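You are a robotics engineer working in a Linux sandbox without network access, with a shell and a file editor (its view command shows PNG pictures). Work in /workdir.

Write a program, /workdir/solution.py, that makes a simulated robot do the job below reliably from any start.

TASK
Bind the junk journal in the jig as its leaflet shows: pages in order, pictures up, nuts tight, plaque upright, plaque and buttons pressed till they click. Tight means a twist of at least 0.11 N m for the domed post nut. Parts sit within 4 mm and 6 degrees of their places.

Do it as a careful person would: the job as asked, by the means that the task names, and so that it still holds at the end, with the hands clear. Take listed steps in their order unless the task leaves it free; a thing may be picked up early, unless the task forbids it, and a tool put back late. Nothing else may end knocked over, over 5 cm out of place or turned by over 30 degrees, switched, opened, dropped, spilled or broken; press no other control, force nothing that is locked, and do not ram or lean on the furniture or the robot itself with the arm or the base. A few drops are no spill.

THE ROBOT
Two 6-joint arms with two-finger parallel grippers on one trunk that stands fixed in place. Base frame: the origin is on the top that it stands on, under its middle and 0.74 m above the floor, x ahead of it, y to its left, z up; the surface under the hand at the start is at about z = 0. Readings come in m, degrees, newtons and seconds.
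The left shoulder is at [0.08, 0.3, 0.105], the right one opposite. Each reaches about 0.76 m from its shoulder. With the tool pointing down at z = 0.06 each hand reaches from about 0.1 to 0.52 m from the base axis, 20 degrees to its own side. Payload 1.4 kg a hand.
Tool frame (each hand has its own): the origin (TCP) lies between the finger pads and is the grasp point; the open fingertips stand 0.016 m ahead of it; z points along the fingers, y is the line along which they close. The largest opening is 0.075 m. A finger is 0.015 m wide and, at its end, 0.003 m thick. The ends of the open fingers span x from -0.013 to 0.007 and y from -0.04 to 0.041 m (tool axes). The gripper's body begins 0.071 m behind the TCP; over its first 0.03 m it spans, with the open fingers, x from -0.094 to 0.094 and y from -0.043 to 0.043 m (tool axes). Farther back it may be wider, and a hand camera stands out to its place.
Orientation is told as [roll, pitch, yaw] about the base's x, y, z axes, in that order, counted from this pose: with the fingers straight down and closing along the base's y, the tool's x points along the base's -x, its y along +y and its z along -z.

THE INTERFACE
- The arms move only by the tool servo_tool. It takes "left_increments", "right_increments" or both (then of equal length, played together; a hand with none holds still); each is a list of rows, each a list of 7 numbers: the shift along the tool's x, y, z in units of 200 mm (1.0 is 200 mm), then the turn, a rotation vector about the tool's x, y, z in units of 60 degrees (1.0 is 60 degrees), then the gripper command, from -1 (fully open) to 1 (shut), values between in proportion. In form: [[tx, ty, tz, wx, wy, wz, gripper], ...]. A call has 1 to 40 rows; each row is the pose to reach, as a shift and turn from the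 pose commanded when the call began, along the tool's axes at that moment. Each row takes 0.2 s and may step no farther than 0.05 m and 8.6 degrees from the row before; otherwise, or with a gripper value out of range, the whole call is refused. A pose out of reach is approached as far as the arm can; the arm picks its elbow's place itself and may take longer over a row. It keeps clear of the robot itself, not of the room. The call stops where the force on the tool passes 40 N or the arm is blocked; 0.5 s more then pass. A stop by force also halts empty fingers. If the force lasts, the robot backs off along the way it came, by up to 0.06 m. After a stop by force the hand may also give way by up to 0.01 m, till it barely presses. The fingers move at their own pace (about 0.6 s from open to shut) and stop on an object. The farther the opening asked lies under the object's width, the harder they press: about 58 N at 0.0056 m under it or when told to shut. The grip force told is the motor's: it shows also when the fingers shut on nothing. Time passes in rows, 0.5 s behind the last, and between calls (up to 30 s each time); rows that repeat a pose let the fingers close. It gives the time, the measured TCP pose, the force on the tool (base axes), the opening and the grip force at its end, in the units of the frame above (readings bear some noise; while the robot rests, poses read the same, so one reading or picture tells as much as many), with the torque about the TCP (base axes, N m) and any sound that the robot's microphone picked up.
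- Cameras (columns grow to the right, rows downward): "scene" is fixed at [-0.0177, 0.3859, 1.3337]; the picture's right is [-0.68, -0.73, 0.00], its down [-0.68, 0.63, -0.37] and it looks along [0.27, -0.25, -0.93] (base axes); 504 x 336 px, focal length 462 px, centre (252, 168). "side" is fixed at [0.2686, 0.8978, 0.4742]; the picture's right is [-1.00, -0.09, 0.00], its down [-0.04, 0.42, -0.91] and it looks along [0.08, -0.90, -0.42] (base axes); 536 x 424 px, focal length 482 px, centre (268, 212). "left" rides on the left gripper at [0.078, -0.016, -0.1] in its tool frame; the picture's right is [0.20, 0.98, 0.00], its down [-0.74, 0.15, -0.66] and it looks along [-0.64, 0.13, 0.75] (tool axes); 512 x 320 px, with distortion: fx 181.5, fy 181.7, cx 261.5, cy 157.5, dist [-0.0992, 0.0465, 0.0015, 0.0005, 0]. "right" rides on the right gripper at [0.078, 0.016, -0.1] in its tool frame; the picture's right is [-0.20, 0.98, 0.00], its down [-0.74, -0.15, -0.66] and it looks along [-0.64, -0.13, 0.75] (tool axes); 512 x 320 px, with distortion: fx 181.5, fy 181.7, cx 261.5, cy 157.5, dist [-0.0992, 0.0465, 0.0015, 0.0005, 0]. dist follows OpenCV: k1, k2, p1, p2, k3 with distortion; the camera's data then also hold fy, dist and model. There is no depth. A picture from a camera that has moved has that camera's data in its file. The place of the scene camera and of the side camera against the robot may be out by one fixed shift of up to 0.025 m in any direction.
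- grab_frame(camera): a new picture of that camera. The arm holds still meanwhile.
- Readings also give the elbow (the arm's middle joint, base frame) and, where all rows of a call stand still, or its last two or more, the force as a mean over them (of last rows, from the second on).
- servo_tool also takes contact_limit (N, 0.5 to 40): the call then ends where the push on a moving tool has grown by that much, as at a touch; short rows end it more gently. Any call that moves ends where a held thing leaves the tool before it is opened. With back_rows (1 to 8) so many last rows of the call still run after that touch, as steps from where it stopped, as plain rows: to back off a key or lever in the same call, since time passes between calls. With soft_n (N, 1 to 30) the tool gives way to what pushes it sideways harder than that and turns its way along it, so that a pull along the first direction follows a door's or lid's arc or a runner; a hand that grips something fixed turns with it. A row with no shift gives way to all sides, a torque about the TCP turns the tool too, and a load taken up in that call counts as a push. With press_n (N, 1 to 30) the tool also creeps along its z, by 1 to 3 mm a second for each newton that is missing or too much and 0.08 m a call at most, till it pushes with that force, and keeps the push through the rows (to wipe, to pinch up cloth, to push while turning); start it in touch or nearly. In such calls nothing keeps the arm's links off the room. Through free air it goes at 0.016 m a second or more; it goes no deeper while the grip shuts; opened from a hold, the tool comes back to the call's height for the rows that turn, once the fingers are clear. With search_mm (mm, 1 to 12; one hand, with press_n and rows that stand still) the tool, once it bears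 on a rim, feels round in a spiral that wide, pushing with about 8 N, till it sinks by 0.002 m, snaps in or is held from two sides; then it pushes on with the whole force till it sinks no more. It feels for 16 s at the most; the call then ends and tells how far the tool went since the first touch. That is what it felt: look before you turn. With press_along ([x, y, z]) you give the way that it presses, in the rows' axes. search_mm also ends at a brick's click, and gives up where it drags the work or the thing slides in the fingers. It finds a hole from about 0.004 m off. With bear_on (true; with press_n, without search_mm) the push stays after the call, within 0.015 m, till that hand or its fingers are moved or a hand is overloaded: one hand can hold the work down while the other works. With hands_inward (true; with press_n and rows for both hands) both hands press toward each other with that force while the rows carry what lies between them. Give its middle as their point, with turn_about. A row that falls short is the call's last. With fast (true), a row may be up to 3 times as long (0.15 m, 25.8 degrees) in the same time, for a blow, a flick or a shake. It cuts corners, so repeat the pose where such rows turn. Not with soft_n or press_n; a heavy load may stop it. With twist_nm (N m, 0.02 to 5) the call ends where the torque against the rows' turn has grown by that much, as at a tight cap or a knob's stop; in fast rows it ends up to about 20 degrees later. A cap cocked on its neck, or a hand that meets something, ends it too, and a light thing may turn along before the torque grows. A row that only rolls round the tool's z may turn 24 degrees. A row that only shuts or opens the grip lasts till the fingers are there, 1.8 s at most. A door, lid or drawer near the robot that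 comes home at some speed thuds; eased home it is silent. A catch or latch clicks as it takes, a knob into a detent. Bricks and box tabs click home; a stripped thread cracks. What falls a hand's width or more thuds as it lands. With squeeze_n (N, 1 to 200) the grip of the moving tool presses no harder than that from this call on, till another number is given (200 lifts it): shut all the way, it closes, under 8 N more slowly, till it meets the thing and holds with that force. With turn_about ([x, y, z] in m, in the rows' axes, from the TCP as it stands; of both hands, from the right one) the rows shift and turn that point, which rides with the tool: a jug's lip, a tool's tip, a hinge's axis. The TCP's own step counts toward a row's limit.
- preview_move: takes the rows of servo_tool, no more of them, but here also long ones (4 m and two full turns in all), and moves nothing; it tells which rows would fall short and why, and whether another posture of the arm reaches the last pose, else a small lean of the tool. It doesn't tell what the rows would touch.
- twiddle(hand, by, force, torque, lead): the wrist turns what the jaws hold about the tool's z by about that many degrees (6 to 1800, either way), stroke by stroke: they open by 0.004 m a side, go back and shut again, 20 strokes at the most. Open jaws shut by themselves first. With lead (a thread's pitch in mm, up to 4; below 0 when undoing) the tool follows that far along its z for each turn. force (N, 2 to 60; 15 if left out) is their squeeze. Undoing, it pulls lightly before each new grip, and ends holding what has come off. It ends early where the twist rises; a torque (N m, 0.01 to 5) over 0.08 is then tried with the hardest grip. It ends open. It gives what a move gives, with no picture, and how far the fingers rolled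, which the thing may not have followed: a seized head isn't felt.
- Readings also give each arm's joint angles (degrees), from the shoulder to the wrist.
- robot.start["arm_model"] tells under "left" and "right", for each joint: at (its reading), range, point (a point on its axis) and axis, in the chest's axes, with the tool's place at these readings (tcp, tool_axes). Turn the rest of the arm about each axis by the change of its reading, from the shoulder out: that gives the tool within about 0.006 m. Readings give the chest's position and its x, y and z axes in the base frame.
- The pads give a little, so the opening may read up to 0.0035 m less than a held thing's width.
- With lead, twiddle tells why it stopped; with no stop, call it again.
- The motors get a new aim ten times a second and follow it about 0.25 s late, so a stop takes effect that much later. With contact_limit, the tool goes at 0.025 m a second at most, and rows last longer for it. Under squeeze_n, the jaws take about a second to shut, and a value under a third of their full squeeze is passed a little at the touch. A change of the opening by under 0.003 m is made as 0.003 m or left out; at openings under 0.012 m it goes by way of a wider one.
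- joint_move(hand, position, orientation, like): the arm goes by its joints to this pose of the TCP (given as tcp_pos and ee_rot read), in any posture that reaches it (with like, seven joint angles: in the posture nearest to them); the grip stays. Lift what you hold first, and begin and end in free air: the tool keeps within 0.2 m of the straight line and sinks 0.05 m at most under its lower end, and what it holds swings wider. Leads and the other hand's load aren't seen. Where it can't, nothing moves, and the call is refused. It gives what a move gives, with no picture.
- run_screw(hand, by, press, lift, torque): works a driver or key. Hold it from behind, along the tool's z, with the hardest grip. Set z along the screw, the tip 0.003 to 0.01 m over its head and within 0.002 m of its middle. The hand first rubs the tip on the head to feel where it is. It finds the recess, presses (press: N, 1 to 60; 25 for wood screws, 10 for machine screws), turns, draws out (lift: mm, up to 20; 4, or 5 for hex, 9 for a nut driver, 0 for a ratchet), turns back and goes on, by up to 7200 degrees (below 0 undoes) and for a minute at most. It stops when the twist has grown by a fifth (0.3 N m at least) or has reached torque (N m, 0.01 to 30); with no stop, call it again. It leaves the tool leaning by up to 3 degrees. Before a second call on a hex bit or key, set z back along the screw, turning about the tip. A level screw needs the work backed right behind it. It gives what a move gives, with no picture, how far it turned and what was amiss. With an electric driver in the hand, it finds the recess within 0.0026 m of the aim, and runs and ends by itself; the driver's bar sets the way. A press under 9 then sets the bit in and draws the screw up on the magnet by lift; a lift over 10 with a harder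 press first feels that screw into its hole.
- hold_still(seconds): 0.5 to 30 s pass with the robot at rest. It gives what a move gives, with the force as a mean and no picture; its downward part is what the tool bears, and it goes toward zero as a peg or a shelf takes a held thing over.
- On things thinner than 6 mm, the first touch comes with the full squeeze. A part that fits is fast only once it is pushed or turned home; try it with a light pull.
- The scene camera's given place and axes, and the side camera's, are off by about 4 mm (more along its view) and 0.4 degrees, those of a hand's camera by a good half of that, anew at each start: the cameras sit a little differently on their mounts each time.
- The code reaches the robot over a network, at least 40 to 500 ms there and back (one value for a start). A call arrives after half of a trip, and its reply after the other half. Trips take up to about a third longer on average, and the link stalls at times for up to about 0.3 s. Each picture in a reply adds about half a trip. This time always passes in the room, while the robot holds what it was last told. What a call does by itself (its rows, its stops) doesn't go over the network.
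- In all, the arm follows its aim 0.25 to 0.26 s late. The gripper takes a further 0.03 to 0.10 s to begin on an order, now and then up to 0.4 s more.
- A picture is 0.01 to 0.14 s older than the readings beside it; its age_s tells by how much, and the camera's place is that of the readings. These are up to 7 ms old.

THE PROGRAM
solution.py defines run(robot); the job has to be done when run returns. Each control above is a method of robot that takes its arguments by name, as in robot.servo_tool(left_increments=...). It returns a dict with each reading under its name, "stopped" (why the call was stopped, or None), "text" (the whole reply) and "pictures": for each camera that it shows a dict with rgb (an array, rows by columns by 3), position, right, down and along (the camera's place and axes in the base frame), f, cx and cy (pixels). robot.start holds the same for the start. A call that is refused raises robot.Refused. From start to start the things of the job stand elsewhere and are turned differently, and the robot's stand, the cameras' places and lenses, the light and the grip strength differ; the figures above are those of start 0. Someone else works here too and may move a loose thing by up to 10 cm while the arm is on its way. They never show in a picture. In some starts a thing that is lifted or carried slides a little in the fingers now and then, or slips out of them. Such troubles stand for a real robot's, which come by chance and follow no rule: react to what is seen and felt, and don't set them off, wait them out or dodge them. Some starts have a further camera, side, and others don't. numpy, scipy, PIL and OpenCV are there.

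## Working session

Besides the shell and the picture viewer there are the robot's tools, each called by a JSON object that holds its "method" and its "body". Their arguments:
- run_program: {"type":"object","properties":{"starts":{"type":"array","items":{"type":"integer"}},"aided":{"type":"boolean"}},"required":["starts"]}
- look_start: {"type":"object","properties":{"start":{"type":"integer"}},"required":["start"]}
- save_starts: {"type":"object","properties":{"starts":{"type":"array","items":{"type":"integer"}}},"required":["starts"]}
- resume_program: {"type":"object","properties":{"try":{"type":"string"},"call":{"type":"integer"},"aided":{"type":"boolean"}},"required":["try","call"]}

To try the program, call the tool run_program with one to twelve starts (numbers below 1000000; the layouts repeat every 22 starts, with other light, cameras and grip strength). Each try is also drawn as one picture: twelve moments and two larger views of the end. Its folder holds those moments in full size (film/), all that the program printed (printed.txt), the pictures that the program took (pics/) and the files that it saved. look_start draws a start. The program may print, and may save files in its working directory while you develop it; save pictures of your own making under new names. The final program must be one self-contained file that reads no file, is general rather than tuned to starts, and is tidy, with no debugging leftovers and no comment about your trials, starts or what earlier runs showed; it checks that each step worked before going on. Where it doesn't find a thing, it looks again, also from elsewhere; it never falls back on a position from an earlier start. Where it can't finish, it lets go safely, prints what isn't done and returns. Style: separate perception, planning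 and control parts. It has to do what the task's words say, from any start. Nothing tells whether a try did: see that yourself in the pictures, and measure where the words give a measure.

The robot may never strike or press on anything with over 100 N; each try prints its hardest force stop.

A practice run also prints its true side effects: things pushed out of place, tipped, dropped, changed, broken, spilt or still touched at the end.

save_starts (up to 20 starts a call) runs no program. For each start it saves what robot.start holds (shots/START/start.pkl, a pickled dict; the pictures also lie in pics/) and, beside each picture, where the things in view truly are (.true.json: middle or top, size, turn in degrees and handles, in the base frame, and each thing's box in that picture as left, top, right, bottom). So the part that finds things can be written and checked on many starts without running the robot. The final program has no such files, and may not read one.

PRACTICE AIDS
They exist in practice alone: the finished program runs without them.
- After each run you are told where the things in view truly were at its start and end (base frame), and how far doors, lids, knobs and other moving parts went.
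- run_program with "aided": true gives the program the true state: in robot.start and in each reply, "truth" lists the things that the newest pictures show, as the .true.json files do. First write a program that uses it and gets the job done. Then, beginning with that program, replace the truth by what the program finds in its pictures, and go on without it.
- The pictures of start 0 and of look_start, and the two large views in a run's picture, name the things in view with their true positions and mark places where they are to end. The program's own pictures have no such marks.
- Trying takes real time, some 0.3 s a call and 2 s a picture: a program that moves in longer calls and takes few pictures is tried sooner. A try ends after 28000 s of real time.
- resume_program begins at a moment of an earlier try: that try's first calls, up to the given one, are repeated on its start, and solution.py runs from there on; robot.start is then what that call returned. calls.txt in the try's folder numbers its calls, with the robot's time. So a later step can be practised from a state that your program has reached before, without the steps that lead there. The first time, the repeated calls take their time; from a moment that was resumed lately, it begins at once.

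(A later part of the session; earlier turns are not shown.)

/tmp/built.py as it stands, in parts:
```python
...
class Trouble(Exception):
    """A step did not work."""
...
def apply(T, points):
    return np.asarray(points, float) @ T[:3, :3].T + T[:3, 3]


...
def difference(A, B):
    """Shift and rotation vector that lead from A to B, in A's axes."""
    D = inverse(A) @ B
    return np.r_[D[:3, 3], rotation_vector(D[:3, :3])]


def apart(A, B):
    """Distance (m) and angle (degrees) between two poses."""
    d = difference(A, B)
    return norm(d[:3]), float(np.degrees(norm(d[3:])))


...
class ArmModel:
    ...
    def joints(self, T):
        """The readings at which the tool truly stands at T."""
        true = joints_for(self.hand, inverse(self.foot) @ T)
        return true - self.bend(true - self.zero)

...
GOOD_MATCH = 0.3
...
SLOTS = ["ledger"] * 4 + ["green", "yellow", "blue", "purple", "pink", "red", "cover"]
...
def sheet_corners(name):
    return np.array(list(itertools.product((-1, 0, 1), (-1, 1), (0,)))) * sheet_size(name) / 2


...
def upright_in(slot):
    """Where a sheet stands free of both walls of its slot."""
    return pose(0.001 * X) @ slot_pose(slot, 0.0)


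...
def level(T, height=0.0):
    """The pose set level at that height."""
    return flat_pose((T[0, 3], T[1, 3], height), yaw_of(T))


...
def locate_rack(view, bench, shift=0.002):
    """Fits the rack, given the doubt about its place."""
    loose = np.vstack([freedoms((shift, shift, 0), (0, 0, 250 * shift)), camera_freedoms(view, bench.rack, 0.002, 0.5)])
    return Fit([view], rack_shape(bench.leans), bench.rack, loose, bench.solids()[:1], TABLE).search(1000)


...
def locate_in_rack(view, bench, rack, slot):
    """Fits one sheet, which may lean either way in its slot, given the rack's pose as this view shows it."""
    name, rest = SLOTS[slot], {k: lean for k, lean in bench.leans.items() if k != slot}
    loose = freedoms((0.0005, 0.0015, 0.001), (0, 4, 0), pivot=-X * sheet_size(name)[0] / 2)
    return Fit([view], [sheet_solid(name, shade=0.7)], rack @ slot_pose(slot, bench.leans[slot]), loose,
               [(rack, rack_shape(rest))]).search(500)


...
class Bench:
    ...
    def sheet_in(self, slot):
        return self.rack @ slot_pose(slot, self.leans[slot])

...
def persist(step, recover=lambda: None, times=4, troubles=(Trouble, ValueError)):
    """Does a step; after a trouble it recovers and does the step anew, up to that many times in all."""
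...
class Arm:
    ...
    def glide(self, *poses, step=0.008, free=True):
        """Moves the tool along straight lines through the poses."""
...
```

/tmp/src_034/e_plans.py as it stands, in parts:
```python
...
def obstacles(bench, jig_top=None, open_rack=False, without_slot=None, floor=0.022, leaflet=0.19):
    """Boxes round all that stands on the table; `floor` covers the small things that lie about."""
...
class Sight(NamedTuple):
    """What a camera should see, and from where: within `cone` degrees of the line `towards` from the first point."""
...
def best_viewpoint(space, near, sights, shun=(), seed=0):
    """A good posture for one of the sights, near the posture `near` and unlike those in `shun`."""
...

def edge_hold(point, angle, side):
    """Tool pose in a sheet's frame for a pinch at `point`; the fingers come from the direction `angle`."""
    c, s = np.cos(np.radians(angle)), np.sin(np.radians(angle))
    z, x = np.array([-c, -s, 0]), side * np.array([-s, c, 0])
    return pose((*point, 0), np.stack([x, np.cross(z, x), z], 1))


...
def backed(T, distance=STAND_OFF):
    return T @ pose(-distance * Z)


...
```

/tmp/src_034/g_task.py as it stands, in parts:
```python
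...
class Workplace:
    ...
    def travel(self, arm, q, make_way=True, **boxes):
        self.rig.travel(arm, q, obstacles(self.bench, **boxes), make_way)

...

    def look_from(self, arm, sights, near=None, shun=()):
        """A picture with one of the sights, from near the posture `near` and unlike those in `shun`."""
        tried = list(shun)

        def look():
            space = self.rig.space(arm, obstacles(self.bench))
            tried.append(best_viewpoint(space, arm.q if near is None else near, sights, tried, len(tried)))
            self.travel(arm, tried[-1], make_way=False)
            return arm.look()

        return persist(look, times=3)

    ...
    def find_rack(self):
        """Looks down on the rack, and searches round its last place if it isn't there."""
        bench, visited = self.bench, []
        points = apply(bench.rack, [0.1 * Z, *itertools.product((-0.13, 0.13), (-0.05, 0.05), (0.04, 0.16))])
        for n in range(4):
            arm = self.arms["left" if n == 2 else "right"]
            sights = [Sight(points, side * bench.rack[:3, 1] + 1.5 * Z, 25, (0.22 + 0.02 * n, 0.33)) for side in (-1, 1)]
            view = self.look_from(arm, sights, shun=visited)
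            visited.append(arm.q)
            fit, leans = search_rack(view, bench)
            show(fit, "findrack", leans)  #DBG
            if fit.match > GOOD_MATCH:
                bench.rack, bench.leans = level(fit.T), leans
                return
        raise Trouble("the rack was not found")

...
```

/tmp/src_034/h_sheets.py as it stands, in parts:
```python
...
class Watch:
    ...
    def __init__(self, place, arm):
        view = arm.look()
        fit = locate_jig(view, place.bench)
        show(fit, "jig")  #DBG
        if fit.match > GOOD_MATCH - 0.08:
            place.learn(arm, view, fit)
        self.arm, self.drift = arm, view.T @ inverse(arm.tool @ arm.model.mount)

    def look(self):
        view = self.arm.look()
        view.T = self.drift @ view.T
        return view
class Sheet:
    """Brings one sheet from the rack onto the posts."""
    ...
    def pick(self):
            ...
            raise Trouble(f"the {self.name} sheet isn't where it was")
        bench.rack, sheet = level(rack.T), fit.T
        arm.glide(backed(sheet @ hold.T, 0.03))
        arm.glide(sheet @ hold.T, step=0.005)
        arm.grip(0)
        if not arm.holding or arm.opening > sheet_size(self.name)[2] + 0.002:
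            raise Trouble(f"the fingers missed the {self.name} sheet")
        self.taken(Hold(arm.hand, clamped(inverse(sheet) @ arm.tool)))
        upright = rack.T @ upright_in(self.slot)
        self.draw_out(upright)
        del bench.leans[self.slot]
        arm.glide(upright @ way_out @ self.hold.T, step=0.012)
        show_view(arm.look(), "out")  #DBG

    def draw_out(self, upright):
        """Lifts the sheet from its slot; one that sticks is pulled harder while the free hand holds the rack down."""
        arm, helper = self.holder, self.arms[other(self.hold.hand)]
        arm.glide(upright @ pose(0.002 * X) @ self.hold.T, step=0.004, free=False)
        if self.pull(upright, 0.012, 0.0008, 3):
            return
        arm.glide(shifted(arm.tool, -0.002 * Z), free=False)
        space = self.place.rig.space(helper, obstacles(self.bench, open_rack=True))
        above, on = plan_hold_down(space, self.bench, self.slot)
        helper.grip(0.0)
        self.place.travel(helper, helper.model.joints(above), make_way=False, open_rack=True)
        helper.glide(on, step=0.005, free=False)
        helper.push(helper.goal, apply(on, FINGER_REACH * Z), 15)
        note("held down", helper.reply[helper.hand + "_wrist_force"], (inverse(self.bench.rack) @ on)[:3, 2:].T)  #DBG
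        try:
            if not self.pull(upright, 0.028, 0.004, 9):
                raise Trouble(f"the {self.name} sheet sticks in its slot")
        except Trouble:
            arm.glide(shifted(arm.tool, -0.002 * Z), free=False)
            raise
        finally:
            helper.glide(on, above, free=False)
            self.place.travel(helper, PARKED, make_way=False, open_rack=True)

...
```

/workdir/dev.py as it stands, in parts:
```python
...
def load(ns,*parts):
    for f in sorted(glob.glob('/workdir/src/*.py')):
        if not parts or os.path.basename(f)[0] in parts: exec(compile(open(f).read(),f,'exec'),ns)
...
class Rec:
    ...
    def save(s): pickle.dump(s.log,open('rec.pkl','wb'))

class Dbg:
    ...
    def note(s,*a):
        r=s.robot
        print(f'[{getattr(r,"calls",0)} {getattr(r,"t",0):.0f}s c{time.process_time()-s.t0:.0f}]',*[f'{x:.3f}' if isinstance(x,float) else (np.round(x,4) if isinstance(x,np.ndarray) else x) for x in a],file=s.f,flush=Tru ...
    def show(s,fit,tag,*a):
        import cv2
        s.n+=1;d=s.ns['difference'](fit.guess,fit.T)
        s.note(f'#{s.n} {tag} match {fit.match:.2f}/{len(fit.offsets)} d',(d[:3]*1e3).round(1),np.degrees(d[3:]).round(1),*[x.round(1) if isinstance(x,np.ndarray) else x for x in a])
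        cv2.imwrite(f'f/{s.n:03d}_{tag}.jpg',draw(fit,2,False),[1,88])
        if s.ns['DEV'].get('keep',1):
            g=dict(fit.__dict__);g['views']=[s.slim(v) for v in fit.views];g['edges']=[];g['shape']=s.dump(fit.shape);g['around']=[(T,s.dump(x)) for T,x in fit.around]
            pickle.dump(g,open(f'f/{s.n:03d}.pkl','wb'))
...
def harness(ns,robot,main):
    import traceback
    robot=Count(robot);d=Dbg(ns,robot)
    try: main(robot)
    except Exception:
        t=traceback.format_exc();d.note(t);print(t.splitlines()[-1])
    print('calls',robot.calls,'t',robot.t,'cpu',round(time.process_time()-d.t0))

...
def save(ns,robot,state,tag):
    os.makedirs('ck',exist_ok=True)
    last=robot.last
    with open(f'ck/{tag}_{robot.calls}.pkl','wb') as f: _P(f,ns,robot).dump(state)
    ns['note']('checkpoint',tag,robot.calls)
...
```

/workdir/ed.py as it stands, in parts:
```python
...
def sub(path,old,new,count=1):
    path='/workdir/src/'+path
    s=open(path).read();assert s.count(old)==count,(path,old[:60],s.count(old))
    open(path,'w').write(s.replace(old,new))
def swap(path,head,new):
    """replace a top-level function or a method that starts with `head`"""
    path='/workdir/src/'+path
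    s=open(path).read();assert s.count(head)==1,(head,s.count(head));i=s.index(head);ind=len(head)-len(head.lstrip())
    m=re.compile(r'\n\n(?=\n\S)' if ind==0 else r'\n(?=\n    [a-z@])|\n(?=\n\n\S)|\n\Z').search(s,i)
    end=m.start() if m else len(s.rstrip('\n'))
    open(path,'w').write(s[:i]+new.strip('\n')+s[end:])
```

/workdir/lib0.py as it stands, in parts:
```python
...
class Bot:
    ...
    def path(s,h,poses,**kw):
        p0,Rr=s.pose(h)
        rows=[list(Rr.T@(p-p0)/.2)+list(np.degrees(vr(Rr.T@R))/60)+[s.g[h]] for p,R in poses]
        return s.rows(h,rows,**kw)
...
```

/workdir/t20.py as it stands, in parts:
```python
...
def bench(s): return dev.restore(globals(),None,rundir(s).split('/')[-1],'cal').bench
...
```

```bash
cd /workdir; python - <<'E'
from ed import *
sub('e_plans.py','''def edge_hold(point, angle, side):''','''def rack_points(bench):
    return apply(bench.rack, [0.1 * Z, *itertools.product((-0.13, 0.13), (-0.05, 0.05), (0.04, 0.16))])


def slot_sights(bench, slot):
    """Sights of a sheet in the rack, from above it, a little in front, and to either side."""
    corners = sheet_corners(SLOTS[slot])
    points = np.vstack([apply(bench.sheet_in(slot), [0.03 * X, *corners[corners[:, 0] >= 0]]), rack_points(bench)])
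    return [Sight(points, bench.rack[:3, :3] @ (-0.4, side, 1.5), 25, (0.17, 0.27)) for side in (-1, 1)]


def edge_hold(point, angle, side):''')
swap('g_task.py','    def look_from','''
    def look_from(self, arm, sights, near=None, shun=(), **boxes):
        """A picture with one of the sights, from near the posture `near` and unlike those in `shun`."""
        tried = list(shun)

        def look():
            space = self.rig.space(arm, obstacles(self.bench))
            tried.append(best_viewpoint(space, arm.q if near is None else near, sights, tried, len(tried)))
            self.travel(arm, tried[-1], make_way=False, **boxes)
            return arm.look()

        return persist(look, times=3)
''')
sub('g_task.py','''        bench, visited = self.bench, []
        points = apply(bench.rack, [0.1 * Z, *itertools.product((-0.13, 0.13), (-0.05, 0.05), (0.04, 0.16))])
''','''        bench, points, visited = self.bench, rack_points(self.bench), []
''')
sub('h_sheets.py','''        view = arm.look()
        rack = locate_rack(view, bench)
        show(rack, "rack")  #DBG
        fit = locate_in_rack(view, bench, rack.T, self.slot)
        show(fit, "slot", self.slot)  #DBG
        if min(rack.match, fit.match + 0.05) < GOOD_MATCH:
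            raise Trouble(f"the {self.name} sheet isn't where it was")
        bench.rack, sheet = level(rack.T), fit.T
        arm.glide(backed(sheet @ hold.T, 0.03))
''','''        rack, sheet = self.seen_in_rack(arm.look()) or self.look_from_aside(arm, hold)
        arm.glide(backed(sheet @ hold.T, 0.03))
''')
sub('h_sheets.py','upright = rack.T @ upright_in(self.slot)','upright = rack @ upright_in(self.slot)')
sub('h_sheets.py','''    def draw_out(self, upright):''','''    def seen_in_rack(self, view):
        """The poses of the rack and of the sheet in it, or None if the picture doesn't show both well."""
        rack = locate_rack(view, self.bench)
        show(rack, "rack")  #DBG
        sheet = locate_in_rack(view, self.bench, rack.T, self.slot)
        show(sheet, "slot", self.slot)  #DBG
        if min(rack.match, sheet.match + 0.05) < GOOD_MATCH:
            return None
        self.bench.rack = level(rack.T)
        return rack.T, sheet.T

    def look_from_aside(self, arm, hold):
        """The same from a better place to look; the hand then comes back to the sheet, ready for that hold."""
        seen = self.seen_in_rack(self.place.look_from(arm, slot_sights(self.bench, self.slot), open_rack=True))
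        if seen is None:
            raise Trouble(f"the {self.name} sheet isn't where it was")
        self.place.travel(arm, arm.model.joints(backed(seen[1] @ hold.T)), open_rack=True)
        return seen

    def draw_out(self, upright):''')
E
sed -n '/def pick(self):/,/def seen_in/p' src/h_sheets.py
cat > stub_aside.py <<'E'
import os;os.environ['OPENBLAS_NUM_THREADS']='1'
import sys;sys.path.insert(0,'/workdir')
import dev
DEV={}
dev.load(globals());cv2.setNumThreads(1)
whole=run
_seen,_aside=Sheet.seen_in_rack,Sheet.look_from_aside
def seen(self,view):
    "experiment: every sheet is also looked at from aside, and both answers are compared"
    rack=self.bench.rack;r=_seen(self,view)
    if getattr(self,'inside',0): 
        if r and self.first: note('COMPARE',self.name,self.slot,(difference(self.first[1]@self.picks[-1].T,r[1]@self.picks[-1].T)[:3]*1e3).round(1),round(apart(self.first[1],r[1])[1],1))
        return r
    self.first=r;self.bench.rack=rack
def aside(self,*a):
    self.inside=1
    try: return _aside(self,*a)
    finally: self.inside=0
Sheet.seen_in_rack,Sheet.look_from_aside=seen,aside
def main(robot):
    DEV['checkpoint']=lambda state,tag:dev.save(globals(),robot,state,tag)
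    whole(robot)
def run(robot): dev.harness(globals(),robot,main)
E
python build.py /tmp/built.py; cat dry.py | head -20; cp stub_aside.py solution.py
```

```text
    def pick(self):
        bench = self.bench
        if self.hold:
            return
        (hold, way_out), (self.wanted, self.tilt) = plan_sheet(self.place.rig.models, bench, self.slot, self.picks)
        self.picks.append(hold)
        arm = self.arms[hold.hand]
        ready = backed(bench.sheet_in(self.slot) @ hold.T)
        arm.grip(SHEET_OPENING)
        self.place.make_way(arm, [ready, *(bench.rack @ upright_in(self.slot) @ T @ hold.T for T in (pose(), way_out))])
        self.place.travel(arm, arm.model.joints(ready), open_rack=True)
        rack, sheet = self.seen_in_rack(arm.look()) or self.look_from_aside(arm, hold)
        arm.glide(backed(sheet @ hold.T, 0.03))
        arm.glide(sheet @ hold.T, step=0.005)
        arm.grip(0)
        if not arm.holding or arm.opening > sheet_size(self.name)[2] + 0.002:
            raise Trouble(f"the fingers missed the {self.name} sheet")
        self.taken(Hold(arm.hand, clamped(inverse(sheet) @ arm.tool)))
        upright = rack @ upright_in(self.slot)
        self.draw_out(upright)
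        del bench.leans[self.slot]
        arm.glide(upright @ way_out @ self.hold.T, step=0.012)
        show_view(arm.look(), "out")  #DBG

    def seen_in_rack(self, view):
3045 lines
"""fake robot: ideal arms, blank pictures, every fit returns its guess. usage: dry.py START"""
import sys,os,pickle,numpy as np
n=int(sys.argv[1]);d=f'/tmp/dry_start{n}';os.system(f'rm -rf {d}');os.makedirs(d);os.chdir(d)
ns={};exec(open('/workdir/solution.py').read(),ns);globals().update({k:v for k,v in ns.items() if k[0]!='_'})
FLAKY=float(sys.argv[2]) if len(sys.argv)>2 else 0;np.random.seed(int(sys.argv[3]) if len(sys.argv)>3 else 0)
class Fake:
    class Refused(Exception):pass
    def __init__(s):
        s.start=pickle.load(open(f'/workdir/shots/{n}/start.pkl','rb'));s.T={h:forward(h,joints_read(h,s.start)) for h in HANDS};s.o={h:.075 for h in HANDS};s.t=0
        s.M={h:inverse(s.T[h])@told_pose(s.start['pictures'][h]) for h in HANDS}
    def reply(s):
        r={'stopped':None,'text':'','time_s':round(s.t,1)}
        for h in HANDS:
            T=s.T[h];q=joints_for(h,T)
            r.update({h+'_tcp_pos':T[:3,3].round(4),h+'_ee_rot':Rotation.from_matrix(T[:3,:3]@TOOL_DOWN).as_euler('xyz',degrees=True),h+'_joint angles':np.insert(q,2,0),h+'_opening':s.o[h],h+'_wrist_force':[0,0,0],h+'_mean force':[0,0,0],h+'_wrist_torque':[0,0,0],h+'_gripper_force':(0 if s.o[h]>1e-6 else 58 if s.t>40 else 40)})
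        return r
    def servo_tool(s,**k):
        for h in HANDS:
            R=k.get(h+'_increments')
            if R:
```

{"method": "run_program", "body": {"starts": [91,92,95,96]}}

```text
start 91: the program ran to its end; ended at 2353 s after 1026 calls; force stops 0; side effects: none; picture: runs/039_start91/film.png
truly, at the start (base frame, m): blue card page middle [0.344, -0.137, 0.098], turned -72.0 degrees; ledger page middle [0.198, -0.184, 0.074], turned -72.0 degrees; red card page middle [0.417, -0.114, 0.11], turned -72.0 degrees; green card page middle [0.296, -0.153, 0.09], turned -72.0 degrees; ledger page middle [0.223, -0.176, 0.078], turned -72.0 degrees; pink card page middle [0.393, -0.122, 0.106], turned -72.0 degrees; ledger page middle [0.247, -0.168, 0.082], turned -72.0 degrees; yellow card page middle [0.32, -0.145, 0.094], turned -72.0 degrees; purple card page middle [0.369, -0.13, 0.102], turned -72.0 degrees; ledger page middle [0.271, -0.161, 0.086], turned -72.0 degrees; front cover middle [0.44, -0.107, 0.117], turned -72.0 degrees; spine strip middle [0.409, 0.343, 0.018], turned -99.0 degrees; brass washer middle [0.436, 0.258, 0.018], turned 81.0 degrees; brass washer middle [0.392, 0.265, 0.018], turned 81.0 degrees; domed post nut middle [0.459, 0.072, 0.009], turned 170.0 degrees; snap button middle [0.162, 0.076, 0.004], turned -50.0 degrees
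truly, at the end (base frame, m): blue card page middle [0.32, 0.142, 0.044], turned -89.0 degrees; ledger page middle [0.32, 0.143, 0.045], turned -90.0 degrees; red card page middle [0.32, 0.143, 0.046], turned -90.0 degrees; green card page middle [0.32, 0.143, 0.047], turned -90.0 degrees; ledger page middle [0.32, 0.143, 0.048], turned -90.0 degrees; pink card page middle [0.32, 0.143, 0.049], turned -90.0 degrees; ledger page middle [0.32, 0.142, 0.05], turned -89.0 degrees; yellow card page middle [0.32, 0.142, 0.051], turned -89.0 degrees; purple card page middle [0.32, 0.143, 0.052], turned -90.0 degrees; ledger page middle [0.32, 0.143, 0.053], turned -90.0 degrees; front cover middle [0.32, 0.14, 0.057], turned -90.0 degrees; spine strip middle [0.32, 0.179, 0.06], turned -90.0 degrees; brass washer middle [0.279, 0.178, 0.063], turned 141.0 degrees; brass washer middle [0.359, 0.178, 0.063], turned 141.0 degrees; domed post nut middle [0.359, 0.178, 0.072], turned 83.0 degrees; snap button middle [0.28, 0.13, 0.062], turned -28.0 degrees
again, because the fingers missed the button
The journal is bound.
calls 1026 t 2352.7 cpu 150

start 92: the program ran to its end; ended at 2104 s after 847 calls; force stops 0; side effects: none; picture: runs/039_start92/film.png
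truly, at the start (base frame, m): blue card page middle [0.355, -0.171, 0.098], turned -114.0 degrees; ledger page middle [0.215, -0.108, 0.074], turned -114.0 degrees; red card page middle [0.425, -0.202, 0.11], turned -114.0 degrees; green card page middle [0.308, -0.15, 0.09], turned -114.0 degrees; ledger page middle [0.239, -0.118, 0.078], turned -114.0 degrees; pink card page middle [0.401, -0.192, 0.106], turned -114.0 degrees; ledger page middle [0.262, -0.129, 0.082], turned -114.0 degrees; yellow card page middle [0.332, -0.16, 0.094], turned -114.0 degrees; purple card page middle [0.378, -0.181, 0.102], turned -114.0 degrees; ledger page middle [0.285, -0.139, 0.086], turned -114.0 degrees; front cover middle [0.447, -0.213, 0.117], turned -114.0 degrees; spine strip middle [0.36, 0.325, 0.018], turned -90.0 degrees; brass washer middle [0.4, 0.245, 0.018], turned 90.0 degrees; brass washer middle [0.355, 0.245, 0.018], turned 90.0 degrees; domed post nut middle [0.366, 0.186, 0.009], turned 64.0 degrees; snap button middle [0.328, 0.199, 0.009], turned -10.0 degrees
truly, at the end (base frame, m): blue card page middle [0.27, 0.092, 0.044], turned -90.0 degrees; ledger page middle [0.27, 0.092, 0.045], turned -90.0 degrees; red card page middle [0.27, 0.092, 0.046], turned -90.0 degrees; green card page middle [0.27, 0.092, 0.047], turned -90.0 degrees; ledger page middle [0.27, 0.092, 0.048], turned -90.0 degrees; pink card page middle [0.27, 0.092, 0.049], turned -90.0 degrees; ledger page middle [0.27, 0.092, 0.05], turned -90.0 degrees; yellow card page middle [0.27, 0.091, 0.051], turned -89.0 degrees; purple card page middle [0.27, 0.091, 0.052], turned -89.0 degrees; ledger page middle [0.27, 0.092, 0.053], turned -90.0 degrees; front cover middle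 [0.27, 0.09, 0.057], turned -90.0 degrees; spine strip middle [0.27, 0.128, 0.06], turned -90.0 degrees; brass washer middle [0.231, 0.127, 0.063], turned 136.0 degrees; brass washer middle [0.311, 0.128, 0.063], turned 150.0 degrees; domed post nut middle [0.31, 0.127, 0.072], turned 83.0 degrees; snap button middle [0.262, 0.08, 0.062], turned -104.0 degrees
The journal is bound.
calls 847 t 2104.3 cpu 128

start 95: the program ran to its end; ended at 3293 s after 1229 calls; force stops 0; side effects: none; picture: runs/039_start95/film.png
truly, at the start (base frame, m): blue card page middle [0.343, -0.487, 0.098], turned -80.0 degrees; ledger page middle [0.192, -0.514, 0.074], turned -80.0 degrees; red card page middle [0.419, -0.474, 0.11], turned -80.0 degrees; green card page middle [0.293, -0.496, 0.09], turned -80.0 degrees; ledger page middle [0.218, -0.509, 0.078], turned -80.0 degrees; pink card page middle [0.393, -0.478, 0.106], turned -80.0 degrees; ledger page middle [0.243, -0.505, 0.082], turned -80.0 degrees; yellow card page middle [0.318, -0.492, 0.094], turned -80.0 degrees; purple card page middle [0.368, -0.483, 0.102], turned -80.0 degrees; ledger page middle [0.268, -0.5, 0.086], turned -80.0 degrees; front cover middle [0.443, -0.47, 0.117], turned -80.0 degrees; spine strip middle [0.397, -0.051, 0.018], turned -96.0 degrees; brass washer middle [0.429, -0.135, 0.018], turned 84.0 degrees; brass washer middle [0.384, -0.13, 0.018], turned 84.0 degrees; domed post nut middle [0.464, -0.345, 0.009], turned -11.0 degrees; snap button middle [0.177, -0.286, 0.004], turned -16.0 degrees
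truly, at the end (base frame, m): blue card page middle [0.319, -0.258, 0.045], turned -90.0 degrees; ledger page middle [0.319, -0.257, 0.045], turned -90.0 degrees; red card page middle [0.32, -0.257, 0.046], turned -90.0 degrees; green card page middle [0.32, -0.257, 0.047], turned -90.0 degrees; ledger page middle [0.32, -0.257, 0.048], turned -90.0 degrees; pink card page middle [0.319, -0.257, 0.049], turned -90.0 degrees; ledger page middle [0.32, -0.257, 0.05], turned -90.0 degrees; yellow card page middle [0.319, -0.258, 0.051], turned -90.0 degrees; purple card page middle [0.319, -0.257, 0.052], turned -90.0 degrees; ledger page middle [0.319, -0.257, 0.053], turned -90.0 degrees; front cover middle [0.319, -0.259, 0.057], turned -90.0 degrees; spine strip middle [0.319, -0.222, 0.06], turned -90.0 degrees; brass washer middle [0.279, -0.222, 0.065], turned 141.0 degrees; brass washer middle [0.28, -0.223, 0.063], turned 128.0 degrees; domed post nut middle [0.464, -0.345, 0.009], turned -11.0 degrees; snap button middle [0.177, -0.286, 0.004], turned -16.0 degrees
again, because the washer doesn't go on
again, because the washer isn't on its seat
again, because no washer was found
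again, because no washer was found
again, because no washer was found
again, because no washer was found
again, because no washer was found
again, because no washer was found
again, because no washer was found
Not done: washer, nut, nut, plaque, button, button; no washer was found.
calls 1229 t 3292.5 cpu 411

start 96: the program ran to its end; ended at 2794 s after 983 calls; force stops 0; side effects: none; picture: runs/039_start96/film.png
truly, at the start (base frame, m): blue card page middle [0.357, -0.084, 0.098], turned -69.0 degrees; ledger page middle [0.214, -0.138, 0.074], turned -69.0 degrees; red card page middle [0.428, -0.057, 0.11], turned -69.0 degrees; green card page middle [0.309, -0.102, 0.09], turned -69.0 degrees; ledger page middle [0.237, -0.129, 0.078], turned -69.0 degrees; pink card page middle [0.404, -0.066, 0.106], turned -69.0 degrees; ledger page middle [0.261, -0.12, 0.082], turned -69.0 degrees; yellow card page middle [0.333, -0.093, 0.094], turned -69.0 degrees; purple card page middle [0.381, -0.075, 0.102], turned -69.0 degrees; ledger page middle [0.285, -0.111, 0.086], turned -69.0 degrees; front cover middle [0.451, -0.049, 0.117], turned -69.0 degrees; spine strip middle [0.41, 0.375, 0.018], turned -90.0 degrees; brass washer middle [0.45, 0.295, 0.018], turned 90.0 degrees; brass washer middle [0.405, 0.295, 0.018], turned 90.0 degrees; domed post nut middle [0.511, 0.317, 0.009], turned -113.0 degrees; snap button middle [0.224, 0.317, 0.004], turned 53.0 degrees
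truly, at the end (base frame, m): blue card page middle [0.318, 0.142, 0.044], turned -91.0 degrees; ledger page middle [0.319, 0.141, 0.045], turned -90.0 degrees; red card page middle [0.318, 0.142, 0.046], turned -91.0 degrees; green card page middle [0.318, 0.142, 0.047], turned -91.0 degrees; ledger page middle [0.318, 0.142, 0.048], turned -91.0 degrees; pink card page middle [0.32, 0.142, 0.049], turned -91.0 degrees; ledger page middle [0.319, 0.141, 0.05], turned -91.0 degrees; yellow card page middle [0.319, 0.142, 0.051], turned -91.0 degrees; purple card page middle [0.318, 0.142, 0.052], turned -91.0 degrees; ledger page middle [0.318, 0.142, 0.053], turned -91.0 degrees; front cover middle [0.318, 0.14, 0.057], turned -91.0 degrees; spine strip middle [0.319, 0.178, 0.06], turned -90.0 degrees; brass washer middle [0.279, 0.178, 0.063], turned -9.0 degrees; brass washer middle [0.359, 0.178, 0.063], turned 163.0 degrees; domed post nut middle [0.359, 0.177, 0.072], turned -154.0 degrees; snap button middle [0.31, 0.13, 0.062], turned 143.0 degrees
again, because the cover sheet doesn't lie flat on the stack
The journal is bound.
calls 983 t 2794.3 cpu 121
```

```bash
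cd /workdir; cp /tmp/solution_034.py solution.py; for s in 91 92 95 96; do echo == $s; grep -E "AGAIN|GAVE|shove" runs/039_start$s/log.txt | cut -c1-170; grep -B2 COMPARE runs/039_start$s/log.txt | grep -v '^--' | sed -E 's/.*(rack|slot) match ([0-9.]+\/[0-9]+).*/\2/; s/.*COMPARE//' | paste - - - ; done
```

```text
== 91
[952 2196s c124] AGAIN the fingers missed the button 
0.69/618	0.71/72	 blue 6 [-2.6  3.2  0.2] 0.400
0.68/564	0.57/83	 ledger 0 [-1.9 -0.6  0.1] 0.200
0.70/543	0.79/86	 red 9 [-2.4 -0.3  0.8] 0.400
0.64/436	0.63/67	 green 4 [-2.7  2.3  0.3] 0.400
0.63/479	0.55/83	 ledger 1 [-1.9 -0.8  0. ] 0.300
0.66/423	0.75/77	 pink 8 [-0.5  0.2 -0.8] 0.400
0.58/351	0.54/80	 ledger 2 [-1.9  2.   0.3] 0.400
0.66/314	0.71/72	 yellow 5 [-2.2  2.5  0.4] 0.500
0.66/258	0.72/72	 purple 7 [-2.8  2.2 -0.9] 0.700
0.60/210	0.61/77	 ledger 3 [-1.8  2.   2.2] 0.800
0.65/154	0.59/81	 cover 10 [-1.   1.9 -2.9] 0.500
== 92
0.52/686	0.72/65	 blue 6 [0.2 2.  2. ] 0.500
0.42/611	0.32/94	 ledger 0 [0.3 0.  1.3] 0.500
0.53/565	0.71/68	 red 9 [0.5 1.9 3.6] 0.700
0.47/520	0.69/70	 green 4 [ 0.7 -0.1  1.6] 0.200
0.41/445	0.25/89	 ledger 1 [ 0.8 -0.7  0.3] 0.500
0.40/452	0.54/65	 pink 8 [0.  2.2 3.7] 0.500
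0.40/382	0.28/91	 ledger 2 [-0.1  1.8  0.5] 0.400
0.38/345	0.48/81	 yellow 5 [0.2 1.7 2.4] 1.000
0.41/271	0.50/80	 purple 7 [-0.1  1.   0.1] 0.500
0.44/280	0.43/86	 ledger 3 [-0.   1.2 -0.6] 0.200
0.35/206	0.55/103	 cover 10 [0.3 0.6 0.7] 1.300
== 95
[728 1804s c81] AGAIN the washer doesn't go on 
[761 1879s c92] AGAIN the washer isn't on its seat 
[843 2107s c137] AGAIN no washer was found 
[901 2291s c174] AGAIN no washer was found 
[957 2454s c213] AGAIN no washer was found 
[1012 2616s c253] AGAIN no washer was found 
[1065 2780s c294] AGAIN no washer was found 
[1118 2957s c332] AGAIN no washer was found 
[1173 3126s c373] AGAIN no washer was found 
[1227 3285s c410] GAVE UP Traceback (most recent call last):
0.71/666	0.75/80	 blue 6 [ 0.1  0.4 -0.8] 0.400
0.64/613	0.59/86	 ledger 0 [ 0.2 -0.   0.1] 0.400
0.72/522	0.77/64	 red 9 [-0.6 -1.7 -2.1] 0.300
0.71/500	0.73/66	 green 4 [ 0.2  0.2 -0.1] 0.400
0.66/477	0.60/86	 ledger 1 [0.2 0.  0.1] 0.300
0.69/439	0.73/86	 pink 8 [ 0.4  0.7 -0.7] 0.700
0.63/407	0.63/94	 ledger 2 [ 0.2 -0.   0.4] 0.100
0.65/343	0.72/82	 yellow 5 [ 0.7  0.  -0.9] 0.300
0.65/311	0.73/80	 purple 7 [-0.4  0.3 -0.5] 0.600
0.60/253	0.57/83	 ledger 3 [ 0.  -0.1  0.9] 0.400
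0.62/189	0.57/89	 cover 10 [-1.4 -1.3  1.3] 0.800
== 96
[676 1773s c68] AGAIN the cover sheet doesn't lie flat on the stack 
0.61/613	0.66/68	 blue 6 [-2.7  0.6 -1.3] 0.500
0.54/515	0.44/85	 ledger 0 [-1.3 -1.2 -0.6] 0.200
0.64/539	0.76/86	 red 9 [-2.9 -1.6 -0.4] 0.400
0.63/426	0.69/58	 green 4 [-2.7 -0.4 -0.3] 0.600
0.61/477	0.52/86	 ledger 1 [-1.2 -0.8 -1.1] 0.200
0.61/414	0.68/77	 pink 8 [-0.5  0.3 -0.3] 0.300
0.53/350	0.44/80	 ledger 2 [-1.4  1.2 -0.7] 0.400
0.57/301	0.60/72	 yellow 5 [-2.2  0.4 -0.7] 0.600
0.57/269	0.65/79	 purple 7 [-2.   1.5 -1.9] 0.800
0.52/216	0.54/80	 ledger 3 [-0.1 -1.1  0.2] 0.200
0.55/166	0.52/91	 cover 10 [-0.8 -0.9 -0.4] 0.600
```

```bash
cd /workdir; cmp solution.py /tmp/solution_034.py && echo fallback in place; awk '/checkpoint p1/{p=1} p' runs/039_start95/log.txt | grep -v -E " move | learnt " | head -95 | cut -c1-175
```

```text
fallback in place
[670 1581s c73] checkpoint p1 670
[673 1588s c75] #180 lying_washer match 0.49/40 d [-1.   2.1 -0. ] [0. 0. 0.] 0 [ 429.8 -141.6   17. ]
[674 1593s c77] grasp washer right True tip [ 0.   0.  -2.5] tool z [ 0.  0. -1.]
[676 1595s c78] #181 ready_washer match 0.51/36 d [-0.5  0.9 -0. ] [0. 0. 0.]
[679 1600s c78] #182 at_washer [0.4246 1.1321 0.018 ]
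[680 1602s c78] gripped 0.016 52.200
[684 1611s c78] #183 jig match 0.30/500 d [-1.6  0.5  0.7] [-0.4  0.1  0.1]
[684 1611s c78] #184 held_washer match 0.45/30 d [-0.  -0.5  0.1] [-0.1 -0.   0. ] tilt 0.471 mid -0.184 -0.086
[685 1615s c78] rim -2.639 [2.5, 0.5, 8.1]
[686 1618s c78] peck [0. 0. 0.] [ 0.8 -0.8 -0.3] [1.6, 0.6, 9.7]
[687 1623s c78] peck [-0.9  1.2  0. ] [0.8 1.4 0. ] [-0.7, 0.1, 6.8]
[688 1628s c78] peck [-1.6  0.4  0. ] [ 0.4  0.7 -0.1] [-0.1, 0.7, 5.4]
[689 1633s c78] peck [0.5 0.1 0. ] [ 1.8  1.1 -0.2] [-2.4, 0.5, 5.4]
[690 1638s c78] peck [-2.2 -0.6  0. ] [-2.  -0.3 -0.3] [0.1, 0.6, 6.0]
[691 1643s c79] peck [-1.9 -0.6  0. ] [-0.6 -0.2 -0.1] [-0.8, 1.1, 4.2]
[692 1648s c79] peck [ 0.9 -0.6  0. ] [ 1.9 -0.1 -0.2] [-0.9, 1.0, 5.7]
[693 1653s c79] peck [-2.1  1.1  0. ] [-1.7  1.  -0.2] [-1.0, -0.4, 5.7]
[694 1658s c79] peck [-1.3 -2.1  0. ] [ 0.  -1.4 -0.1] [-1.8, 1.1, 4.7]
[695 1663s c79] peck [-1.6  1.6  0. ] [ 0.5  1.8 -0.1] [0.5, 1.8, 6.0]
[696 1668s c79] peck [ 0.6 -1.9  0. ] [ 2.2 -1.8 -2.4] [-1.9, 0.6, 2.2]
[697 1673s c79] peck [ 1.9 -0.1  0. ] [ 2.2 -1.2 -2.3] [-0.7, 0.1, 3.6]
[699 1675s c79] #185 jig match 0.30/487 d [-1.8  0.4  0.8] [-0.4  0.1 -0.1]
[699 1675s c79] #186 held_washer match 0.44/29 d [ 0.6  0.6 -0.1] [ 0.1  0.  -0. ] tilt 0.402 mid -0.754 -0.174
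[700 1680s c79] rim -3.291 [1.2, 0.3, 7.3]
[701 1683s c79] peck [0. 0. 0.] [ 0.6  0.5 -0.6] [3.4, -0.5, 10.0]
[702 1687s c79] peck [-1.1 -1.   0. ] [ 0.5 -1.  -0.6] [-0.4, 0.3, 5.3]
[703 1692s c79] peck [-2.1 -0.1  0. ] [-0.6  0.  -0.5] [-0.7, -0.4, 4.9]
[704 1697s c80] peck [ 0.9 -0.4  0. ] [ 2.3 -0.5 -0.6] [-2.0, 0.7, 4.4]
[705 1702s c80] peck [0.4 1.2 0. ] [ 2.   1.3 -0.5] [1.1, 0.5, 6.2]
[706 1707s c80] peck [-1.4  1.7  0. ] [-0.6  0.6 -0.6] [1.3, 0.5, 6.6]
[707 1712s c80] peck [-0.9  2.   0. ] [ 0.8  2.3 -0.6] [-1.9, 0.7, 4.3]
[708 1717s c80] peck [ 0.1 -2.   0. ] [ 1.7 -0.8 -0.5] [-0.4, -0.1, 5.4]
[709 1722s c80] peck [-2.2 -1.6  0. ] [-0.9 -2.1 -0.9] [-0.3, -0.5, 4.8]
[710 1727s c80] peck [-0.2 -2.3  0. ] [ 1.4 -1.8 -0.8] [-1.8, 0.7, 5.2]
[711 1732s c80] peck [-1.9  1.7  0. ] [-1.2  1.8 -0.9] [0.5, 0.8, 5.9]
[712 1737s c80] peck [-2.9 -0.8  0. ] [-3.  -0.2 -0.8] [-2.1, 0.5, 4.9]
[714 1739s c80] #187 jig match 0.30/490 d [-1.  -2.1  0.1] [-0.4  0.  -0.2]
[714 1739s c80] #188 held_washer match 0.42/28 d [ 0.4  0.5 -0.1] [ 0.1  0.  -0. ] tilt 0.535 mid -1.029 -0.268
[715 1744s c80] rim -3.731 [2.5, 0.0, 7.2]
[716 1747s c80] peck [0. 0. 0.] [ 0.5 -0.1 -0.8] [0.6, 1.5, 8.9]
[717 1752s c81] peck [-1.5  0.   0. ] [ 0.1  0.1 -0.5] [0.1, 0.3, 5.1]
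[718 1756s c81] peck [0.7 0.7 0. ] [ 2.6  0.9 -2.7] [0.5, 0.0, 4.3]
[719 1761s c81] peck [ 0.3 -1.   0. ] [ 0.8 -0.4 -0.6] [-1.3, 0.7, 5.1]
[720 1766s c81] peck [-0.6  1.4  0. ] [ 0.8  1.  -0.6] [-1.3, 1.4, 5.8]
[721 1771s c81] peck [-1.8 -1.3  0. ] [-0.8 -0.7 -0.8] [-1.3, 0.8, 4.3]
[722 1776s c81] peck [ 0.9 -1.1  0. ] [ 3.  -0.2 -2.8] [0.3, 1.3, 4.0]
[723 1781s c81] peck [-2.1  1.1  0. ] [-1.   1.2 -0.5] [-0.1, -0.3, 4.4]
[724 1786s c81] peck [ 0.1 -1.9  0. ] [ 0.9 -1.4 -0.6] [-1.7, 2.1, 5.9]
[725 1791s c81] peck [-0.6  1.9  0. ] [ 0.4  2.5 -0.9] [-0.9, 1.2, 4.6]
[726 1796s c81] peck [ 0.9 -1.7  0. ] [ 3.  -0.5 -2.6] [0.2, 1.7, 4.2]
[727 1801s c81] peck [0.6 1.6 0. ] [ 1.9  1.6 -0.9] [-1.9, 0.5, 5.8]
[728 1804s c81] AGAIN the washer doesn't go on 
[733 1818s c85] #189 down_washer [ 0.5219 -0.1582 -3.4662]
[738 1830s c87] #190 lying_washer match 0.36/34 d [-0.2 -4.   0. ] [0. 0. 0.] 0 [ 384.2 -133.8   17. ]
[739 1836s c89] grasp washer right True tip [ 0.   0.  -2.5] tool z [ 0.  0. -1.]
[741 1839s c90] #191 ready_washer match 0.45/36 d [ 1.  -2.1  0. ] [0. 0. 0.]
[744 1843s c90] #192 at_washer [ 0.7901 -0.071   0.9869]
[745 1845s c90] gripped 0.016 52.200
[749 1853s c90] #193 jig match 0.35/496 d [-1.   0.3  0.3] [-0.3  0.   0.1]
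[749 1853s c90] #194 held_washer match 0.40/31 d [ 1.9 -1.4  0.3] [-0.  -0.1  0. ] tilt 0.281 mid -0.262 -0.268
[750 1858s c90] rim 3.273 [3.9, 0.5, 14.6]
[751 1861s c90] peck [0. 0. 0.] [ 0.5 -0.1 -5. ] [0.7, 0.9, 4.3]
[754 1866s c90] #195 home_washer match 0.09/32 d [-0.  0. -0.] [0. 0. 0.]
[757 1873s c91] #196 home_washer match 0.08/34 d [-0.  0.  0.] [0. 0. 0.]
[759 1876s c92] #197 home_washer match 0.09/34 d [0. 0. 0.] [0. 0. 0.]
[761 1879s c92] #198 home_washer match 0.09/34 d [-0.  -0.1 -0. ] [0. 0. 0.]
[761 1879s c92] AGAIN the washer isn't on its seat 
[766 1886s c94] #199 stray_washer match 0.03/28 d [ 0.  0. -0.] [-0. -0. -0.] 45 [-86.3 -15.9  38.7]
[766 1886s c94] #200 stray_washer match 0.17/35 d [-3.3  2.3  0.5] [-0.1 -0.4  0. ] 0 [-54.3  11.3  58.5]
[766 1886s c94] #201 stray_washer match 0.25/36 d [-1.4 -1.7  0.2] [ 0.4 -0.4  0. ] 1 [-50.9 -33.2  58.2]
[766 1886s c94] #202 stray_washer match 0.07/26 d [-0.3 -0.8  0. ] [0. 0. 0.] 0 [-63.  -80.4   0. ]
[766 1886s c94] #203 stray_washer match 0.15/32 d [-0.7  2.3  0.1] [-0.1 -0.1  0. ] 0 [-24.7  17.3  58.1]
[766 1886s c94] #204 stray_washer match 0.12/28 d [ 0.  -0.3  0. ] [0. 0. 0.] 0 [-15.5 -79.9   0. ]
[766 1886s c94] #205 stray_washer match 0.05/27 d [-0.  0.  0.] [0. 0. 0.] 0 [-3.8 81.6  0. ]
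[766 1886s c94] #206 stray_washer match 0.27/35 d [ 1.7 -0.3  0. ] [0.1 0.  0. ] 0 [  1.7 -33.3  58. ]
[766 1886s c94] #207 stray_washer match 0.24/35 d [0.5 0.8 0. ] [ 0. -0.  0.] 0 [ 5.  15.8 58. ]
[766 1886s c94] #208 stray_washer match 0.04/28 d [0.  0.2 0. ] [0. 0. 0.] 0 [15.9 81.8  0. ]
[766 1886s c94] #209 stray_washer match 0.26/35 d [1.9 1.1 0.1] [-0.1 -0.1  0. ] 0 [ 28.9 -31.9  58.1]
[766 1886s c94] #210 stray_washer match 0.18/36 d [-0.   2.   0.1] [-0.  0.  0.] 0 [27.  15.5 58.1]
[766 1886s c94] #211 stray_washer match 0.22/34 d [ 1.4 -2.1  0.1] [0.2 0.  0. ] 0 [49.4 -5.1 58.1]
[766 1886s c94] #212 stray_washer match 0.27/35 d [-1.7 -0.5 -0.2] [ 0.  -0.1  0. ] 0 [46.3 14.5 57.8]
[766 1886s c94] #213 stray_washer match 0.09/25 d [-0.   0.1  0. ] [ 0.  0. -0.] 55 [86.5  3.  36.9]
[766 1886s c94] #214 stray_washer match 0.12/35 d [ 0.7  0.2 -0.1] [-0.   0.1  0. ] 0 [-63.8  -8.8  57.9]
[766 1886s c94] #215 stray_washer match 0.17/35 d [ 0.5 -1.2  0.2] [0.1 0.  0. ] 17 [-64.   21.6  60.2]
[766 1886s c94] #216 stray_washer match 0.03/36 d [-0.  -0.1 -0. ] [-0.  0.  0.] 0 [-61.7  39.5  62. ]
[766 1886s c94] #217 stray_washer match 0.15/30 d [-0.  -1.4  1.8] [-0.  0.  0.] 45 [-46.5 -52.6  58.5]
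[766 1886s c94] #218 stray_washer match 0.23/30 d [ 0.5 -1.8  2.3] [0.4 0.2 0. ] 45 [ -8.5 -53.2  58.6]
[766 1886s c94] #219 stray_washer match 0.19/32 d [-1.4  1.6  0. ] [-0.1 -0.1  0. ] 0 [-10.4  -8.9  58. ]
[766 1886s c94] #220 stray_washer match 0.04/36 d [-0.2  0.  -0. ] [-0. -0.  0.] 0 [ 4.2 29.3 62. ]
[766 1886s c94] #221 stray_washer match 0.16/30 d [-0.2 -1.1  1.3] [0.1 0.  0. ] 45 [ 11.8 -52.   58.5]
[766 1886s c94] #222 stray_washer match 0.27/36 d [ 0.4 -2.5  0.1] [ 0.1 -0.1  0. ] 0 [ 25.9 -11.5  58.1]
[766 1886s c94] #223 stray_washer match 0.00/6 d [ 0. -0.  0.] [0. 0. 0.] 45 [ 43.6 -55.5  52.7]
[766 1886s c94] #224 stray_washer match 0.11/24 d [-0.  -0.3  0. ] [0. 0. 0.] 0 [ 45.  -33.3  58. ]
[766 1886s c94] #225 stray_washer match 0.04/18 d [ 0.1 -0.1  0. ] [0. 0. 0.] 0 [ 61.6 -15.1  58. ]
[766 1886s c94] #226 stray_washer match 0.13/36 d [-1.  -0.3 -0.1] [ 0.  -0.1 -0. ] 17 [62.  22.5 60.2]
```

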